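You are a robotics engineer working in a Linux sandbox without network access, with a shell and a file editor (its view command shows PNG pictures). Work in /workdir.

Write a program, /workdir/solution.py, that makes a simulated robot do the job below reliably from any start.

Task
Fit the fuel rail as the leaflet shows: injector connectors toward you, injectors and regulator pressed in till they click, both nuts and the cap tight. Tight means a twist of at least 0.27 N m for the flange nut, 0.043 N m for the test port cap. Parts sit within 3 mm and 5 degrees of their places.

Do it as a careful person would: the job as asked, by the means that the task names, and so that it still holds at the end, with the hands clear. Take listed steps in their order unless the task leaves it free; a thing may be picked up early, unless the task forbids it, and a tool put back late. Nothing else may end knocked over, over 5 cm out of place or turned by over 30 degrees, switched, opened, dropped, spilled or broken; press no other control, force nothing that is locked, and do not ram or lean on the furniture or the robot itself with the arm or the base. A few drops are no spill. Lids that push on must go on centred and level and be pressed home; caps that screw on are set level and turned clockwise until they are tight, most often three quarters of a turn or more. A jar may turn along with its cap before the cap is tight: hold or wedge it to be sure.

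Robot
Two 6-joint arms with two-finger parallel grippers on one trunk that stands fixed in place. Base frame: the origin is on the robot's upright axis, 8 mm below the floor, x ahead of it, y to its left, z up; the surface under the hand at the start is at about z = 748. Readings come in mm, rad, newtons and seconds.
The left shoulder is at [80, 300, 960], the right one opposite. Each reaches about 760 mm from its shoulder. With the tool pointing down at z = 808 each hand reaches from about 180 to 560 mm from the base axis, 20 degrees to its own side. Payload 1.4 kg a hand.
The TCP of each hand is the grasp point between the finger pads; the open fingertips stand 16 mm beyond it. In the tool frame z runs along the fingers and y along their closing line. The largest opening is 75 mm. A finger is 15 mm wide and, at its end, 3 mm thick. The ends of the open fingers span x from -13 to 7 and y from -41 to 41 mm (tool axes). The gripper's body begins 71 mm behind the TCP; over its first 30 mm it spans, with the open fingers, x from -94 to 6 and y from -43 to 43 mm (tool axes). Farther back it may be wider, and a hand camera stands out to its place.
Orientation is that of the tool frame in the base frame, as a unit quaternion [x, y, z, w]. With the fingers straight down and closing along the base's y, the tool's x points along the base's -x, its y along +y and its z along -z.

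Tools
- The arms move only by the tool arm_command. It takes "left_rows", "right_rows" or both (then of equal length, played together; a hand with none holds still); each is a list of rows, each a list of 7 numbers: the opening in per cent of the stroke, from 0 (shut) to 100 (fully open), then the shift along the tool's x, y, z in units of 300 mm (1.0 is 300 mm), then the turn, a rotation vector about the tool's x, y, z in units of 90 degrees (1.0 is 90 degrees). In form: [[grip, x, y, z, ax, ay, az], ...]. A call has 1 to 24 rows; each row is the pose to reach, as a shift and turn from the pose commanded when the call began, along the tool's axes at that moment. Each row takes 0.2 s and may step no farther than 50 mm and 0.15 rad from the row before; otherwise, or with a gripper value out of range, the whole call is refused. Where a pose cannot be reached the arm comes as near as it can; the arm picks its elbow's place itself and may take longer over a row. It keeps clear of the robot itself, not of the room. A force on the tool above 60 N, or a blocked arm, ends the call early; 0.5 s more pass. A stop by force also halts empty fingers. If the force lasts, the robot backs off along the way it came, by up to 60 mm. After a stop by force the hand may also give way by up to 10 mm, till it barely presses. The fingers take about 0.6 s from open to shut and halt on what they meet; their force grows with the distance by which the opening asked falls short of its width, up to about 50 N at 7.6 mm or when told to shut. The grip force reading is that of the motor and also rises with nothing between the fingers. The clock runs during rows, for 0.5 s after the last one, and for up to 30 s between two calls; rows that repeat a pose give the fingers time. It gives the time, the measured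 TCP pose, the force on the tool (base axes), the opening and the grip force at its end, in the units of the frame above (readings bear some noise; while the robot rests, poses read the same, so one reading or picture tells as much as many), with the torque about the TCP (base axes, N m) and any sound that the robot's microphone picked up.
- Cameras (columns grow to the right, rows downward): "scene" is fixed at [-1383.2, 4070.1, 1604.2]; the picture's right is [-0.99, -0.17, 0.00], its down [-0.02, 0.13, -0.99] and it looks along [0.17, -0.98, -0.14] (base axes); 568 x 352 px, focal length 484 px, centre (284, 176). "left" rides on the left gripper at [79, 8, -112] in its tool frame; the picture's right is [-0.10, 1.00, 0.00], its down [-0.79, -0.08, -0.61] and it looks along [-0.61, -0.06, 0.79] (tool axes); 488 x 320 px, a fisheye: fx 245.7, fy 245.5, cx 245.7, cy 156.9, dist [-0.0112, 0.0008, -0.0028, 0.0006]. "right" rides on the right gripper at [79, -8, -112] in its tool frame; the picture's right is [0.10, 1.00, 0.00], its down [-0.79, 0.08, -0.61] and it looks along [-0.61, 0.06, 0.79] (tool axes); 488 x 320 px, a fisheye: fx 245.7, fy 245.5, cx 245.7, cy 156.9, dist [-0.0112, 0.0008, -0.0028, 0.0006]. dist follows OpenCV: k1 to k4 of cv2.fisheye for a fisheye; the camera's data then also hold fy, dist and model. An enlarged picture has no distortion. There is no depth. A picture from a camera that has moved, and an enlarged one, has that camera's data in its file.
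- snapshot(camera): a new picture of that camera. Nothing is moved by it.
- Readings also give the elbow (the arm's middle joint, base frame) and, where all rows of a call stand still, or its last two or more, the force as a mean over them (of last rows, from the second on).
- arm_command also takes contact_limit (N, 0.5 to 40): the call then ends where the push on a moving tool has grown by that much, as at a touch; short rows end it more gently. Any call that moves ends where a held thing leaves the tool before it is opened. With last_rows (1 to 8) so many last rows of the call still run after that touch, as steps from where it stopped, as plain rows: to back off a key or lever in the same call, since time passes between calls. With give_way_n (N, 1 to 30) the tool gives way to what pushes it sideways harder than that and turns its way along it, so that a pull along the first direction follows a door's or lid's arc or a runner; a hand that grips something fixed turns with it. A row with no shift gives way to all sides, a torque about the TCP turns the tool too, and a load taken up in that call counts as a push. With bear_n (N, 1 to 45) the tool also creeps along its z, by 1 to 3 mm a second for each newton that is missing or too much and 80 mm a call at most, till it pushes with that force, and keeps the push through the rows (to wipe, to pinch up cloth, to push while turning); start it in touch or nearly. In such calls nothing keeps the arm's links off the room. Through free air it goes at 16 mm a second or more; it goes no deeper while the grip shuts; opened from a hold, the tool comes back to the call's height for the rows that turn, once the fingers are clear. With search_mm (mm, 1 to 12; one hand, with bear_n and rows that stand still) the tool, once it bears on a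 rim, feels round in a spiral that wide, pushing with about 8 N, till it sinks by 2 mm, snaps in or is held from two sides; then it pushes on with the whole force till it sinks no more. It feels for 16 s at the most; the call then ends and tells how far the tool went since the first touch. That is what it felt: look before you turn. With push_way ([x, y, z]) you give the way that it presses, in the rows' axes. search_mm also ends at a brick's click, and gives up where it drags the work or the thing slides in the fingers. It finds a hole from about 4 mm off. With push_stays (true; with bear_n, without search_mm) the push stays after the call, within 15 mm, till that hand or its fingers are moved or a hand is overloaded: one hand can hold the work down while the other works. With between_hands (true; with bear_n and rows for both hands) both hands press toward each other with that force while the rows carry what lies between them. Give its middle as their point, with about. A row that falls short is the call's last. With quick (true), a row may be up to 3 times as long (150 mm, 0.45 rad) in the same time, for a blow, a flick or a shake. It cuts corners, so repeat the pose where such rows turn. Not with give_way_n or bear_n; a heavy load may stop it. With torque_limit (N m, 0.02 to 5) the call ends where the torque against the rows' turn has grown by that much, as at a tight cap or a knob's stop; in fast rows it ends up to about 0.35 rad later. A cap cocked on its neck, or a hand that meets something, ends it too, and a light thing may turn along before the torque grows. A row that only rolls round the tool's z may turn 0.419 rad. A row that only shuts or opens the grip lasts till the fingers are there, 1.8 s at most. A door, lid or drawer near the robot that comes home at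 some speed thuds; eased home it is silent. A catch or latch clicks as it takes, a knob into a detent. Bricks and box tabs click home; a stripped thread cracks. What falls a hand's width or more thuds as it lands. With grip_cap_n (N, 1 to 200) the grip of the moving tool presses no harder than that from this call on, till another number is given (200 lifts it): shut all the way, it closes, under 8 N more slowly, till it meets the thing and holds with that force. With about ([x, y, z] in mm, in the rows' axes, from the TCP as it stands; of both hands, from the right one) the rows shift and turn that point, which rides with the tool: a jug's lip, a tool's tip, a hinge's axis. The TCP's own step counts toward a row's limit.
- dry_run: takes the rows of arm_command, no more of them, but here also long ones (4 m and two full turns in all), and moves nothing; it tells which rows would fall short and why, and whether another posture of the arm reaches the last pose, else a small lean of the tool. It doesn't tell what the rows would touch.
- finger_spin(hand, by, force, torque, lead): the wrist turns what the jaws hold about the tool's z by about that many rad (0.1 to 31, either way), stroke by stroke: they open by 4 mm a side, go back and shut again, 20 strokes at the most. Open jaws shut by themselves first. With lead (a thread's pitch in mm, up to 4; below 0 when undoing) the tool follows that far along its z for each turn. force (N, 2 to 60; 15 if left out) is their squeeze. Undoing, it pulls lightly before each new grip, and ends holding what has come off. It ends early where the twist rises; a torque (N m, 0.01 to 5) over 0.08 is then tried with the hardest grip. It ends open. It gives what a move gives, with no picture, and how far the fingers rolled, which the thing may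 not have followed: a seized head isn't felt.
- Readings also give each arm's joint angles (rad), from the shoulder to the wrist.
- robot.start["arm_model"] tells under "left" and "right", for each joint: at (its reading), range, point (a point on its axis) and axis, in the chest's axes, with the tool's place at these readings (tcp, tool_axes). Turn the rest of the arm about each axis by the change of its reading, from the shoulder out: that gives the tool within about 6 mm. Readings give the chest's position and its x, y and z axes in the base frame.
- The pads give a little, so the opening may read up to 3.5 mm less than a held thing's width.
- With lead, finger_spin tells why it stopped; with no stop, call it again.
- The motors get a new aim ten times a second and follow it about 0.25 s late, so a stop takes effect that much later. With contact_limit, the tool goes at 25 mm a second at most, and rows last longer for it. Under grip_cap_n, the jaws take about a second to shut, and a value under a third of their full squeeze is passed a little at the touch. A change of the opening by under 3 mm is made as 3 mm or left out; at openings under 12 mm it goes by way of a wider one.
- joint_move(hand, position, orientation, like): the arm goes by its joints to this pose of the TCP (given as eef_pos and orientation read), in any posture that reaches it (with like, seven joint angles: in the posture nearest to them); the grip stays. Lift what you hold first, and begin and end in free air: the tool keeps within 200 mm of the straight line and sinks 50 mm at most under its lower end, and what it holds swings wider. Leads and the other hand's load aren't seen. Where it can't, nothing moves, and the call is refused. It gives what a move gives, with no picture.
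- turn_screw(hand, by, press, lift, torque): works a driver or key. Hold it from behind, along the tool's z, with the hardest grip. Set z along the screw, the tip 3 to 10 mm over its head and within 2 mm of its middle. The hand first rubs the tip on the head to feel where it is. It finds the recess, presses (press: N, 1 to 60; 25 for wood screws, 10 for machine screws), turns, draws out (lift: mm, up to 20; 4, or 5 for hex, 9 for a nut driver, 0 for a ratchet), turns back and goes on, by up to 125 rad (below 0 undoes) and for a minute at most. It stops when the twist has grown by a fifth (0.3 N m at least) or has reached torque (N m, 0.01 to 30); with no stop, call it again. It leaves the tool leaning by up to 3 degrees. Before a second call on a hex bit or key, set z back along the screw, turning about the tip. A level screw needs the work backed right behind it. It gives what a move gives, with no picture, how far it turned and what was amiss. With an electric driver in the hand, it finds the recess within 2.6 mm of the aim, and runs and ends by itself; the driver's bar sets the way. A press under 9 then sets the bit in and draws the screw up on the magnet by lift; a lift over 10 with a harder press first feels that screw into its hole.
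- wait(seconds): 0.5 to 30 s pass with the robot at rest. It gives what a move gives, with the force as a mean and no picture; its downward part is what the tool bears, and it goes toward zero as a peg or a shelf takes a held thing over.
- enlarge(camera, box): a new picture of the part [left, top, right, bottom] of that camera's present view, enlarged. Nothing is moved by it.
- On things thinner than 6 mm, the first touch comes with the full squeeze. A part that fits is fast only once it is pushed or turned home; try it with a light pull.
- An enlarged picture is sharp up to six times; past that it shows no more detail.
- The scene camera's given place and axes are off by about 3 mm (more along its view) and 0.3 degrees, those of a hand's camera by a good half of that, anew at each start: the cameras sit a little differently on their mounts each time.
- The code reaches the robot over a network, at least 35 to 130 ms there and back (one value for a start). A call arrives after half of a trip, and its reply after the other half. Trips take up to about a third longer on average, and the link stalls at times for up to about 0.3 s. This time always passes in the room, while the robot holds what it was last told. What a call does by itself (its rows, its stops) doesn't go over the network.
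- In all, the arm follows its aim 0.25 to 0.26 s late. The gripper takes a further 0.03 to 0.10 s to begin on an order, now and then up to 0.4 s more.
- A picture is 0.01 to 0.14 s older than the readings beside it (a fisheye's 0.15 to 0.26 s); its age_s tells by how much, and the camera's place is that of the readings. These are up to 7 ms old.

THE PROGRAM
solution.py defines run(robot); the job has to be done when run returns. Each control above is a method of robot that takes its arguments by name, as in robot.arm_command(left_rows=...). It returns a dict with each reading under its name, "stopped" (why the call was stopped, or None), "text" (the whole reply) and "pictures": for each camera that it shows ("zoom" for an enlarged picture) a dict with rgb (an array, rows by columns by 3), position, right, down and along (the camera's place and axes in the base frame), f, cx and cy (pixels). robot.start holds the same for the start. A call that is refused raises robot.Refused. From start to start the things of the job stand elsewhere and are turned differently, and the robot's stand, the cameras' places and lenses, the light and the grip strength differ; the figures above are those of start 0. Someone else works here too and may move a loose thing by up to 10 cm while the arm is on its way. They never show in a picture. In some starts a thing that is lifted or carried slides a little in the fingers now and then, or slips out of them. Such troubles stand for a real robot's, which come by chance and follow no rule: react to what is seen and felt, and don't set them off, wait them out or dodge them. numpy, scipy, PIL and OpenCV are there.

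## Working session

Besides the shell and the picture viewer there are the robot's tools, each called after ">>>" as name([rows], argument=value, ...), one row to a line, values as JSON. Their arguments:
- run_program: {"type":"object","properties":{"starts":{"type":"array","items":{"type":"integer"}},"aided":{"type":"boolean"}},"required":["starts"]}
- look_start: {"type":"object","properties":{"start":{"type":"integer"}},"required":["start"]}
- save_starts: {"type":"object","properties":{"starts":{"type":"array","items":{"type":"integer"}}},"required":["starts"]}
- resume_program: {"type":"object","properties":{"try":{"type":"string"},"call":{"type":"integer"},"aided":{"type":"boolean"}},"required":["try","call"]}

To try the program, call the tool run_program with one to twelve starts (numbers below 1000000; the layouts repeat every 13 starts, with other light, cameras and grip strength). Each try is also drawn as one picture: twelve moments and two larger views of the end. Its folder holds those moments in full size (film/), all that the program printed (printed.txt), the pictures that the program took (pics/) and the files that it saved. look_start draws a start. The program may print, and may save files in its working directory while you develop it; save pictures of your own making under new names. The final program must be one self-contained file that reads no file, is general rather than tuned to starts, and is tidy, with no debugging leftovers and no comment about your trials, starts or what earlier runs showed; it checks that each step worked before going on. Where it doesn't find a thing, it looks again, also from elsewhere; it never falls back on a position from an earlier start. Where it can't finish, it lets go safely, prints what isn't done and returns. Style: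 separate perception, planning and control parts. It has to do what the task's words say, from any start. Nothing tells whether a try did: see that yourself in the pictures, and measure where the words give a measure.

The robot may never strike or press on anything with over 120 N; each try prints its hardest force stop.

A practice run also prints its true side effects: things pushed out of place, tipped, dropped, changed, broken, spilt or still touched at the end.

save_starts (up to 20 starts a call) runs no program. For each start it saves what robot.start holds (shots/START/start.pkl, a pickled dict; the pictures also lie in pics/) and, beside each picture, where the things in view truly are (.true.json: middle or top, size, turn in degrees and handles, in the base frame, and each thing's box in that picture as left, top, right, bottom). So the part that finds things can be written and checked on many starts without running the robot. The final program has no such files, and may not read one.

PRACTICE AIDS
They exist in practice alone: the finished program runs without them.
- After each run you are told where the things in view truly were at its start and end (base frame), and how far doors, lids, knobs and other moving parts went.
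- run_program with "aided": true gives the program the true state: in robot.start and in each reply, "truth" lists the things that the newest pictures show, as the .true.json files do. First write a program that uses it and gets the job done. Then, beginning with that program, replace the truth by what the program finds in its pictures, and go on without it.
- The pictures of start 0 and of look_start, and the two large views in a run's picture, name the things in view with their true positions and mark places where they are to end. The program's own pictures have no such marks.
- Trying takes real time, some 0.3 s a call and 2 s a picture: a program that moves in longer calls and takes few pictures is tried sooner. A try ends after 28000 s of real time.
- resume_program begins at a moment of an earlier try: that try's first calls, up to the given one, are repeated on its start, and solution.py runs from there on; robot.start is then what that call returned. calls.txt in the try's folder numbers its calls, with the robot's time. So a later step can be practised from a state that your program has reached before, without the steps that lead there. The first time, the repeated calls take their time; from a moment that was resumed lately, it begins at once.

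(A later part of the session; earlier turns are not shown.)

```bash
cd /workdir && cat src/i_control.py | sed -n 1,229p
```

```text
# =============================================================================
# Control
# =============================================================================

WEIGHTS = {'seal': 0, 'injector': 0.7, 'spacer': 0, 'rail': 3.5, 'nut': 0, 'cap': 0, 'regulator': 0.9}


class Setback(Exception):
    """A step didn't work; the job looks again and tries once more."""


class NoGrip(Setback):
    """No hand can take a part as it lies."""


def eased(total):
    """Progress from 0 to 1 after each row, for a way of total full-speed rows."""
    count = 1
    while True:
        rows = np.arange(count)
        speeds = np.minimum(np.minimum(0.45 * (rows + 1), 0.1 * 2.0 ** np.minimum(rows[::-1], 5)), 1)
        if speeds.sum() >= total:
            return np.cumsum(speeds) / speeds.sum()
        count += 1


class Arm:
    """Moves one arm to true poses in spite of its soft joints and their friction.

    Each joint trails its command by a dead band, on the side given by its last motion;
    the command leads by as much.  The upright joint also has play that its reading doesn't show.
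    Rows count from the robot's last command, which isn't told: a Kalman filter keeps track of it,
    and of how far the joints droop in the present posture.
    """

    DEAD_BAND = np.array([0.06, 0.29, 0.14, 0.48, 0.45, 0.48]) * DEG
    PLAY = np.array([0.16, 0, 0, 0, 0, 0]) * DEG
    REVERSALS = np.array([[0.1], [0.35]]) * DEG    # travel after which a joint is led, and surely trails
    DROOP = np.array([0.03, 0.07, 0.07, 0.15, 0.3, 0.2]) * DEG
    READING_NOISE = np.r_[[0.0005] * 6, [0.15] * 3, [0.0008] * 3]

    def __init__(self, robot, side):
        self.robot, self.side, self.kinematics = robot, side, Kinematics(side)
        self.lens, self.column = robot.start['pictures'][side], None
        self._read(robot.start)
        camera = pose(self.lens['position'], rotation(rotation_vector(
            np.column_stack([self.lens[axis] for axis in ('right', 'down', 'along')]))))
        self.model = ArmModel(self.kinematics, self.q, inverse(self.kinematics.forward(self.q)) @ camera)
        self.asked, self.load = FULL_OPENING, None
        self._lose_command()

    def _lose_command(self):
        self.command, self.doubt = self.kinematics.forward(self.reading), block_diag(spread(4, 1), np.diag(self.DROOP ** 2))
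        self.pushing, self.droop = np.zeros(6), np.zeros(6)
        self.relax()

    def relax(self):
        """Lets the next rows begin from where the arm is, with no push."""
        self.intended, self.called, self.ways = self.q, self.q, np.zeros((2, 6))

    def _read(self, reply):
        side, sign = self.side, self.kinematics.sign
        angles = reply[side + '_joint angles']
        q = np.array([-sign * angles[0], angles[1], angles[3] - np.pi / 2, angles[4],
                      sign * (angles[5] - np.pi / 2), -sign * angles[6]])
        read = pose(reply[side + '_eef_pos'], Rotation.from_quat(reply[side + '_orientation']).as_matrix())
        system = np.vstack([np.eye(6), self.kinematics.jacobian(q)]) / self.READING_NOISE[:, None]
        misses = np.r_[np.zeros(6), difference(read, self.kinematics.forward(q))] / self.READING_NOISE
        self.reading = q + np.linalg.lstsq(system, misses, rcond=None)[0]
        self.q = np.clip(self.reading if self.column is None else self.column,
                         self.reading - self.PLAY, self.reading + self.PLAY)
        self.column = self.q[0]
        self.width, self.text = reply[side + '_width'], reply['text']
        self.force = np.array(reply.get(side + '_mean force', reply[side + '_force']))
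        self.torque = np.array(reply[side + '_wrist_torque'])

    @property
    def tool(self):
        return self.model.tool(self.q)

    @property
    def intended_tool(self):
        return self.model.tool(self.intended)

    @property
    def camera(self):
        return self.model.camera(self.q)

    @property
    def hand(self):
        return Thing('hand', hand_shape(round(self.width)), self.tool)

    @property
    def held(self):
        """The part in the hand, where it is now."""
        return self.load.part.at(self.tool @ self.load.frame)

    def shortfall(self, point=ORIGIN):
        """From where a point of the tool is to where it was meant to be."""
        return carry(self.intended_tool, point) - carry(self.tool, point)

    def preload(self, q, wrench, point):
        """By how much the joints must be led for a point of the tool to push (N) and twist (N mm) so."""
        jacobian = lever(axes_of(self.model.tool(q)) @ point) @ self.kinematics.jacobian(q + self.model.offsets)
        return wrench @ jacobian / self.kinematics.STIFFNESS

    def _lead(self, q, preload):
        """The pose to command so that the joints go on to q."""
        ways = np.clip(self.ways + (q - self.intended) / self.REVERSALS, -1, 1)
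        if ways[0, 0] * self.ways[0, 0] < 0:
            self.column = self.intended[0] + self.q[0] - self.called[0]
        self.ways, self.intended, self.pushing = ways, q, preload
        return self.kinematics.forward(q + ways[0] * (self.DEAD_BAND + self.PLAY) + preload + self.droop)

    def _send(self, commands, openings, options):
        steps = inverse(self.command) @ commands
        rows = np.column_stack([100 * openings / FULL_OPENING, place_of(steps) / 300,
                                rotation_vector(axes_of(steps)) / (np.pi / 2)])
        try:
            reply = self.robot.arm_command(**{self.side + '_rows': rows.round(7).tolist()}, **options)
        except self.robot.Refused as refusal:
            self.relax()
            raise Setback(f'the {self.side} arm refused: {refusal}') from refusal
        self._read(reply)
        carried = block_diag(lever(place_of(commands[-1]) - place_of(self.command)), np.eye(6))
        self.command, self.asked = commands[-1], openings[-1]
        self.doubt = carried @ self.doubt @ carried.T + block_diag(spread(0.1, 0.03), np.diag(self.DROOP ** 2) / 16)
        if reply['stopped'] or 'out of reach' in self.text:
            self._lose_command()
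            raise Setback(f'the {self.side} arm was stopped: {reply["stopped"] or "out of reach"}')

    def _track_command(self):
        """Corrects the believed command by where the free arm has come to rest."""
        to_joints = np.linalg.inv(self.kinematics.jacobian(self.reading))
        noise = (to_joints @ spread(0.46, 0.134) @ to_joints.T
                 + np.diag((0.06 * DEG) ** 2 + (self.DEAD_BAND * (1 - np.abs(self.ways[1]))) ** 2))
        effect = np.hstack([to_joints, -np.eye(6)])
        gain = self.doubt @ effect.T @ np.linalg.inv(effect @ self.doubt @ effect.T + noise)
        step = gain @ (self.reading - self.intended - self.ways[0] * self.PLAY)
        self.command, self.droop = nudged(self.command, step[:6]), self.droop + step[6:]
        self.doubt = self.doubt - gain @ effect @ self.doubt

    def guess_droop(self, q):
        """Begins anew with the droop, from the weight of the load in that posture."""
        weight = self.load and WEIGHTS[self.load.part.kind] * self.load.part.scale ** 3
        self.droop = self.preload(q, np.r_[weight * Z, ORIGIN], self.load.middle) if weight else np.zeros(6)
        self.doubt = block_diag(self.doubt[:6, :6], np.diag(self.DROOP ** 2) + np.outer(self.droop, self.droop) / 6)

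    def play(self, path, openings=None, preloads=0.0, free=True, **options):
        """Runs through rows of joint readings, with the fingers' openings and the joints' preloads.

        free tells that the hand ends without touching anything.
        """
        openings = np.broadcast_to(self.asked if openings is None else openings, len(path))
        preloads, heard = np.broadcast_to(preloads, np.shape(path)), ''
        ramp = np.linspace(self.pushing, preloads[0], int(travel_length(self.pushing, preloads[0]) / 4) + 2)[1:-1]
        path, preloads = np.vstack([self.intended] * len(ramp) + [path]), np.vstack([ramp, preloads])
        openings = np.r_[[self.asked] * len(ramp), openings]
        for rows in np.array_split(np.arange(len(path)), -(-len(path) // 24)):
            self.called = self.intended
            self._send(np.array([self._lead(path[row], preloads[row]) for row in rows]), openings[rows], options)
            heard += self.text
        self.text = heard
        if free:
            self._track_command()

    def _paced(self, path, pace):
        """Rows along a finely sampled path, of at most pace mm or its equal in turning."""
        steps = difference(*(self.kinematics.forward(part) for part in (path[1:], path[:-1])))
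        cost = np.maximum(length(steps[:, :3]), 340 * length(steps[:, 3:])) / pace
        progress = np.r_[0, np.cumsum(cost + 1e-9)]
        marks = eased(progress[-1]) * progress[-1]
        return np.column_stack([np.interp(marks, progress, joint) for joint in path.T])

    def travel(self, route, opening=None, pace=33.0):
        """Goes by the joints through free air; the fingers take the opening halfway."""
        self.relax()
        self.guess_droop(route[-1])
        legs = [self._paced(np.linspace(a, b, 30), pace) for a, b in zip([self.intended, *route], route)]
        rows = np.vstack(legs + [route[-1]])
        arriving = travel_length(rows, route[-1]) < 1.5 * travel_length(rows, self.intended) + 1e-6
        self.play(rows, np.where(arriving, self.asked if opening is None else opening, self.asked))

    def rows(self, tools, pace):
        path, margin = self.model.solve(tools)
        if margin[1:].min() < min(0.012, margin[0]):
            raise Setback(f'the {self.side} arm cannot reach there')
        return self._paced(path, pace)

    def line(self, goal, pace=8.0, point=ORIGIN):
        """Rows that take a point of the tool on a straight line to where it is at the goal pose."""
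        start = self.intended_tool @ pose(point)
        steps = np.linspace(0, 1, 16)[:, None] * difference(goal @ pose(point), start)
        return self.rows(nudged(start, steps) @ pose(-point), pace)

    def glide(self, goal, opening=None, pace=8.0, point=ORIGIN, free=True):
        self.relax()
        rows = self.line(goal, pace, point)
        self.play(np.vstack([rows, rows[-1]]), opening, free=free)

    def push(self, forces, point):
        """Pushes by a point of the tool with one force after the other, from where the tool is meant to be."""
        wrenches = np.pad([*forces, forces[-1]], ((0, 0), (0, 3)))
        self.play([self.intended] * len(wrenches), None, self.preload(self.intended, wrenches, point), free=False)

    def grip(self, opening, **options):
        self._send(np.array([self.command] * 3), np.full(3, float(opening)), options)

    def shut(self, squeeze, width):
        """Shuts the fingers with a squeeze in N; gently shut, they need a second call to come within the width."""
        self.grip(0, grip_cap_n=squeeze)
        if self.width > width:
            self.grip(0)

    def blank_picture(self, data):
        return Picture(data, self.camera, self.hand)

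    def look(self, points=None, margin=6.0):
        """A picture of all that the camera sees, or one enlarged on the points with a margin in mm."""
        if points is None:
            return self.blank_picture(self.robot.snapshot(camera=self.side)['pictures'][self.side])
        view = self.blank_picture(self.lens)
        pixels = np.clip(view.project(points), 0, view.size)
        low, high = pixels.min(axis=0), pixels.max(axis=0)
        half = (high - low) / 2 + margin * view.focal / length(points - view.eye).min()
        half = np.minimum(np.maximum(half.max(), 38), view.size / 2)
        middle = np.clip((low + high) / 2, half, view.size - half)
        box = [int(round(value)) for value in (*(middle - half), *(middle + half))]
        return self.blank_picture(self.robot.enlarge(camera=self.side, box=box)['pictures']['zoom'])
```

```bash
cd /workdir && grep -E "slips|shut" runs/047_start24/dbg.txt | tail -24 | cut -c1-110; grep -n "slips" -B8 -A6 runs/047_start24/solution.py | grep -E "squeeze|shut\(" | head; cat dev/ed.py; cat src/j_survey.py
```

```text
[738] shut [-0.6 -0.1 -1.8] 0.0 T 0.04 12.7 yaw 34.0
[739] slips 0 slip 0 [ 0.4  1.6 -1.2] 0.3 T 0.05 12.7 yaw -86.0
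[743] shut [-0.2  0.1  0.1] 0.0 T 0.00 12.7 yaw -88.0
[744] slips 0 slip 1 [0.5 0.5 1. ] 0.2 T 0.06 12.7 yaw 154.0
[748] shut [-0.9 -0.2 -0.8] 0.2 T -0.03 12.5 yaw 154.0
[749] slips 0 slip 36 [-0.5  2.9 -0.3] 0.1 T 0.14 12.7 yaw 70.0
[755] shut [-1.2 -0.5 -1.2] 0.0 T 0.00 12.7 yaw 71.0
[756] slips 1 slip 119 [-1.2  5.3 -0.5] 0.4 T 0.09 12.7 yaw 71.0
[760] shut [0.4 0.4 2.1] 0.2 T -0.01 12.7 yaw 71.0
[761] slips 2 slip 119 [ 0.6 -0.2  1.8] 0.7 T 0.15 12.7 yaw 70.0
[765] shut [-0.3  0.3  2.9] -0.1 T 0.05 12.7 yaw 71.0
[766] slips 3 slip 119 [ 1.3 -2.3  2.6] 0.6 T 0.16 12.7 yaw 70.0
[770] shut [1.  0.4 2.7] 0.0 T -0.02 12.5 yaw 71.0
[771] slips 4 slip 119 [ 1.2 -0.5  2.3] 0.5 T 0.21 12.7 yaw 70.0
[776] shut [-0.3 -0.1  0. ] -0.0 T 0.02 12.5 yaw 71.0
[777] slips 5 slip 119 [-0.6  3.4  0.2] 0.3 T 0.14 12.7 yaw 70.0
[782] shut [-0.4  0.7  0.3] -0.0 T -0.01 12.5 yaw 71.0
[783] slips 6 slip 119 [-1.6  5.4 -0.6] 0.3 T 0.10 12.3 yaw 70.0
[787] shut [-0.4  0.7  0.5] -0.0 T 0.02 12.3 yaw 71.0
[788] slips 7 slip 117 [0.2 1.1 0.7] 1.1 T 0.23 12.3 yaw 69.0
[793] shut [-1. -1. -2.] -0.1 T 0.02 12.2 yaw 71.0
[794] slips 8 slip 119 [0. 0. 0.] 0.0 T 0.05 0.0 yaw 71.0
[799] shut [-0.4  0.3  0.9] 0.0 T 0.07 12.2 yaw 71.0
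[800] slips 9 slip 121 [0. 0. 0.] 0.0 T -0.00 0.0 yaw 72.0
import re
def sub(f,a,b,n=1):
    f='/workdir/'+f; s=open(f).read(); assert a in s,(f,a); open(f,'w').write(s.replace(a,b,n))
def between(f,a,b,new):
    f='/workdir/'+f; s=open(f).read(); i=s.index(a); j=s.index(b,i+1) if b else len(s); open(f,'w').write(s[:i]+new+s[j:])
# =============================================================================
# The job
# =============================================================================

LANDMARKS = np.array([(0, y, BOSS_TOP + 1) for y in BOSS_Y] + [(STUD_X, y, STUD_TOP + 1) for y in STUD_Y]
                     + [(x, y, 58.5) for x in (-32, 100) for y in (-170, 0, 170)]
                     + [(-64, y, 7) for y in (-200, 0, 200)])
STOCK = {'seal block': 1, 'parts block': 1, 'driver': 1, 'leaflet': 1, 'rail': 1, 'injector': 4, 'regulator': 1}


class Station:
    """The two arms and what they know of the table: moves them about and makes them look."""

    def __init__(self, robot):
        self.arms = {side: Arm(robot, side) for side in ('left', 'right')}
        self.world = World()
        self.calibration = Calibration({side: arm.model for side, arm in self.arms.items()})
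        self.album = []

    @staticmethod
    def parking(arm):
        return np.array([0.45 * arm.kinematics.sign, 0.0, 0.0, 1.35, 0, 0])

    def other(self, arm):
        return next(other for other in self.arms.values() if other is not arm)

    def holder(self):
        return next((arm for arm in self.arms.values() if arm.load), None)

    def bystanders(self, arm, *left_out):
        """All but the left out things and the arm's own load; also the other arm, if it is at work."""
        other = self.other(arm)
        things = self.world.without(*left_out, *(each.load.part for each in (arm, other) if each.load))
        if other.load:
            things += [other.hand, arm_as_thing(other.model, other.q, BODY_BALLS, 25)]
            things += [other.held] * all(other.load.part is not thing for thing in left_out)
        return things

    def router(self, arm, opening=FULL_OPENING):
        balls = hand_balls(opening)
        if arm.load:
            balls = np.vstack([hand_balls(arm.width), arm.load.part.at(arm.load.frame).balls()])
        return Router(self.world, arm.model, self.bystanders(arm), balls)

    def move(self, arm, q, opening=FULL_OPENING):
        route = self.router(arm, arm.asked).route(arm.intended, q, self.router(arm, opening))
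        if route is None:
            note('noway', router=self.router(arm, arm.asked), start=arm.intended, goal=q, arriving=self.router(arm, opening))  #dev
            raise Setback(f'the {arm.side} arm finds no way')
        arm.travel(route, None if arm.load else opening)
        arm.model.local = ORIGIN

    def park(self, arm):
        if travel_length(arm.q, self.parking(arm)) > 20:
            self.move(arm, self.parking(arm))

    def go(self, arm, q, opening=FULL_OPENING):
        """Takes an arm through free air, and an empty hand to the opening; an idle arm first makes way."""
        if not self.other(arm).load:
            self.park(self.other(arm))
        self.move(arm, q, opening)

    def gauge_camera(self, arm):
        views = []
        for opening in (14, 40, FULL_OPENING):
            arm.grip(opening)
            tips = carry(arm.tool, [(x, y * (opening / 2 + 14), z) for x, z in ((6, -35), (-25, 0), (6, 16))
                                    for y in (-1, 1)])
            views.append((arm.look(tips), arm.width))
        match = fit_mount(arm.model, arm.q, views)
        note('mount', views=views, match=match, mount=arm.model.mount, side=arm.side, q=arm.q)  #dev
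        return match

    def sight_manifold(self, arm):
        """Takes and returns a wide picture; if the manifold is in it, that goes into the arms' calibration."""
        pictures, known = [arm.look()], self.calibration.count(arm.side)
        self.album.append((arm, arm.q, pictures[0]))
        if known:
            marks = self.world.manifold.point(LANDMARKS)
            if np.mean(pictures[0].sees(marks) & (length(marks - pictures[0].eye) < 600)) < 0.3:
                return pictures[0]
            pictures.append(arm.look(marks, 15))
        self.calibration.sight(arm.side, arm.q, pictures)
        found = self.calibration.count(arm.side) > known  #dev
        self.world.manifold = self.calibration.manifold
        dbg('sight', arm.side, found, arm.model.errors[:6] / DEG, arm.model.errors[6:12])  #dev
        note('sight', side=arm.side, q=arm.q, pictures=pictures, found=found, sighting=self.calibration.sightings[-1:])  #dev
        return pictures[0]

    def calibrate(self, arm):
        sign = arm.kinematics.sign
        for q in ([-0.6, 0.35, -0.37, 1.4, 0, -0.3], [-0.8, 0.45, -0.5, 1.4, 0, -0.35], [-0.3, 0.25, -0.2, 1.35, 0, -0.2]):
            arm.travel([np.array(q) * [sign, 1, 1, 1, sign, sign]])
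            if self.gauge_camera(arm):
                self.sight_manifold(arm)
            if self.calibration.count(arm.side):
                break
        else:
            raise Setback('the manifold is not to be seen')
        self.world.things = [make('unknown', self.world.manifold.frame, 1.0)]
        cameras = [arm.model.camera(arm.q)]
        for _ in range(12):
            if self.calibration.count(arm.side) >= 8:
                break
            q, _ = plan_view(self.router(arm), arm.q, self.world.manifold.point(LANDMARKS), (270, 340, 420), cameras)
            self.go(arm, q)
            cameras.append(arm.model.camera(arm.q))
            self.sight_manifold(arm)
        self.park(arm)

    def pictures(self):
        for arm, q, picture in self.album:
            picture.repose(arm.model.camera(q))
        return [picture for _, _, picture in self.album]

    def view(self, points, distances, earlier=(), steepness=0.0, arms=None):
        """Takes the best placed arm to where its camera sees the points, and returns that arm."""
        options = []
        for arm in arms or self.arms.values():
            found = plan_view(self.router(arm), arm.intended, points, distances, earlier, steepness)
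            if found:
                options.append((found[1] + 0.4 * (travel_length(arm.q, self.parking(arm)) > 20), arm, found[0]))
        if not options:
            raise Setback('there is no view of that place')
        _, arm, q = max(options, key=lambda option: option[0])
        self.go(arm, q)
        return arm

    def table_points(self, step, centre=ORIGIN, radius=np.inf):
        """A grid on what the arms can reach of the table."""
        points = level_grid((215, -700), (820, 700), step, self.world.table)
        reach = np.min([length(points - arm.kinematics.base) for arm in self.arms.values()], axis=0)
        near = (reach < 800) & (length((points - centre)[:, :2]) < radius)
        return self.world.ground(points[near & (self.world.manifold.local(points)[:, 0] < 240)])

    def cover(self, points, pictures, times, look=Arm.look):
        """Adds pictures until each point shows in so many of them, as far as that can be done."""
        things = self.world.solids()
        points = points[np.all([thing.distance(points) > 6 for thing in things], axis=0)]

        def shown(picture):
            return picture.sees(points, things) & (length(points - picture.eye) < 470)

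        counts = sum(map(shown, pictures), np.zeros(len(points), int))
        while (counts < times).any():
            left = points[counts < times]
            seed = left[np.argmax((length(left[:, None] - left) < 130).sum(axis=1))]
            patch = (length(points - seed) < 130) & (counts < times)
            earlier = [picture.camera for picture in pictures if picture.sees(seed[None], things)[0]]
            try:
                arm = self.view(points[patch][::patch.sum() // 20 + 1], (260, 330, 400), earlier, 0.5)
                pictures.append(look(arm))
                gained = shown(pictures[-1])
            except Setback:
                gained = np.zeros(len(points), bool)
            dbg('patch', seed, patch.sum(), len(left), gained[patch].sum())  #dev
            counts += gained + times * patch * (gained[patch].sum() < max(4, 0.2 * patch.sum()))

    def inspect(self, kind, spot):
        """Looks closely from several sides; the part of that kind at the spot, or None."""
        world, pictures, merit = self.world, [], 0.0
        size = SHAPES[kind].size.max() * world.scale
        points = spot + ring_points(0.15 * size, (0, 0.1 * size), 6)
        while len(pictures) < 2 or 0.3 < merit < 0.62 and len(pictures) < 4:
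            try:
                arm = self.view(points, (220, 280, 340), [picture.camera for picture in pictures], 1.2)
            except Setback:
                break
            pictures.append(arm.look(points, 0.55 * size + 8))
            fit, merit = pose_part(kind, spot, pictures, world.scale, world.solids())
            seated = length((world.manifold.point(SEATS[kind]) - fit.thing.place)[:, :2]).min() < 6
            merit *= world.clearance(fit.thing.balls(), [world.manifold][int(seated):] + world.of_kind(kind)) > -9
            dbg('inspect', kind, spot, arm.side, merit, fit.match, fit.count)  #dev
            note('inspect', kind=kind, spot=spot, pictures=pictures, thing=fit.thing, merit=merit, others=world.solids())  #dev
        return world.rested(fit.thing) if merit > 0.46 else None

    def spots(self, kind, pictures, centre, radius):
        """Where a part of that kind may be, the likeliest first."""
        world = self.world
        if kind == 'injector':
            spots = green_spots(pictures, world.table, world.solids(), 4)
            return spots[length((spots - centre)[:, :2]) < radius]
        size = SHAPES[kind].size * world.scale
        places = self.table_points(size[0] / 9, centre, radius)
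        colour = 'brass' if kind in ('regulator', 'nut') else 'dark'
        guesses = []
        for spot in round_spots(pictures, places + 0.45 * size.min() * Z, size[0] / 2, colour, world.solids(), 9):
            views = best_views(pictures, spot[None], world.solids(), 4)
            guesses += [pose_round(kind, spot, views, world.scale, world.solids())] if views else []
        order = np.argsort([0.02 * rank - merit for rank, (_, merit) in enumerate(guesses)])
        return [guesses[index][0].thing.middle for index in order[:3]]

    def hunt(self, kind, pictures, tried, centre=ORIGIN, radius=np.inf):
        """Finds one more part of that kind in the pictures and adds it to the world."""
        for spot in self.spots(kind, pictures, centre, radius):
            if all(length(spot - other) > 15 for other in tried):
                tried.append(spot)
                thing = self.inspect(kind, spot)
                if thing:
                    self.world.things.append(thing)
                    return thing
        return None

    def seek(self, kind, near=None):
        """Looks for a lost part round about a place, then all over the table; returns a list with it, or an empty one."""
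        world, pictures, tried = self.world, [], []
        areas = [(near, 140, 2), (near, 140, 4), (ORIGIN, np.inf, 2), (ORIGIN, np.inf, 4)]
        for centre, radius, times in areas[2 * (near is None):]:
            self.cover(self.table_points(25, centre, radius) + 16 * Z, pictures, times)
            if kind == 'rail':
                part = find_standing(kind, pictures, world.manifold, world.solids())
                world.things += filter(None, [part])
            else:
                part = self.hunt(kind, pictures, tried, centre, radius)
            if part:
                return [part]
        return []

    def survey(self):
        """Finds all that is on the table, with more pictures for as long as something is missing."""
        self.cover(self.table_points(25) + 16 * Z, self.pictures(), 1, self.sight_manifold)
        world, pictures = self.world, self.pictures()
        for times in (0, 2, 3, 5):
            self.cover(self.table_points(25) + 16 * Z, pictures, times)
            for kind in ('seal block', 'parts block', 'rail', 'driver', 'leaflet'):
                if not world.of_kind(kind):
                    others = [world.manifold] + world.of_kind('seal block', 'parts block')
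                    thing = find_standing(kind, pictures, world.manifold, others)
                    world.things += [thing, *load_of(thing)] if thing else []
            if world.of_kind('driver') and world.of_kind('leaflet'):
                world.of_kind('unknown')[0].frame = world.manifold.frame @ pose((150, 0, -90))
            tried = []
            while len(world.of_kind('injector')) < 4 and self.hunt('injector', pictures, tried):
                pass
            for block in world.of_kind('parts block'):
                upright = make('regulator', pose(block.point(REGULATOR_HOLE - SPIGOT * Z)), world.scale)
                views = best_views(pictures, upright.middle[None], world.solids(), 5)
                if not world.of_kind('regulator') and views and settle([upright], views, world.solids())[1] > 0.4:
                    world.things += filter(None, [self.inspect('regulator', upright.middle)])
            if not world.of_kind('regulator'):
                self.hunt('regulator', pictures, [])
            missing = [kind for kind, count in STOCK.items() if len(world.of_kind(kind)) < count]
            dbg('missing', missing, len(pictures))  #dev
            if not missing:
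                break
        self.album = []
        world.things = world.solids()[1:]
        world.stake_out()
```

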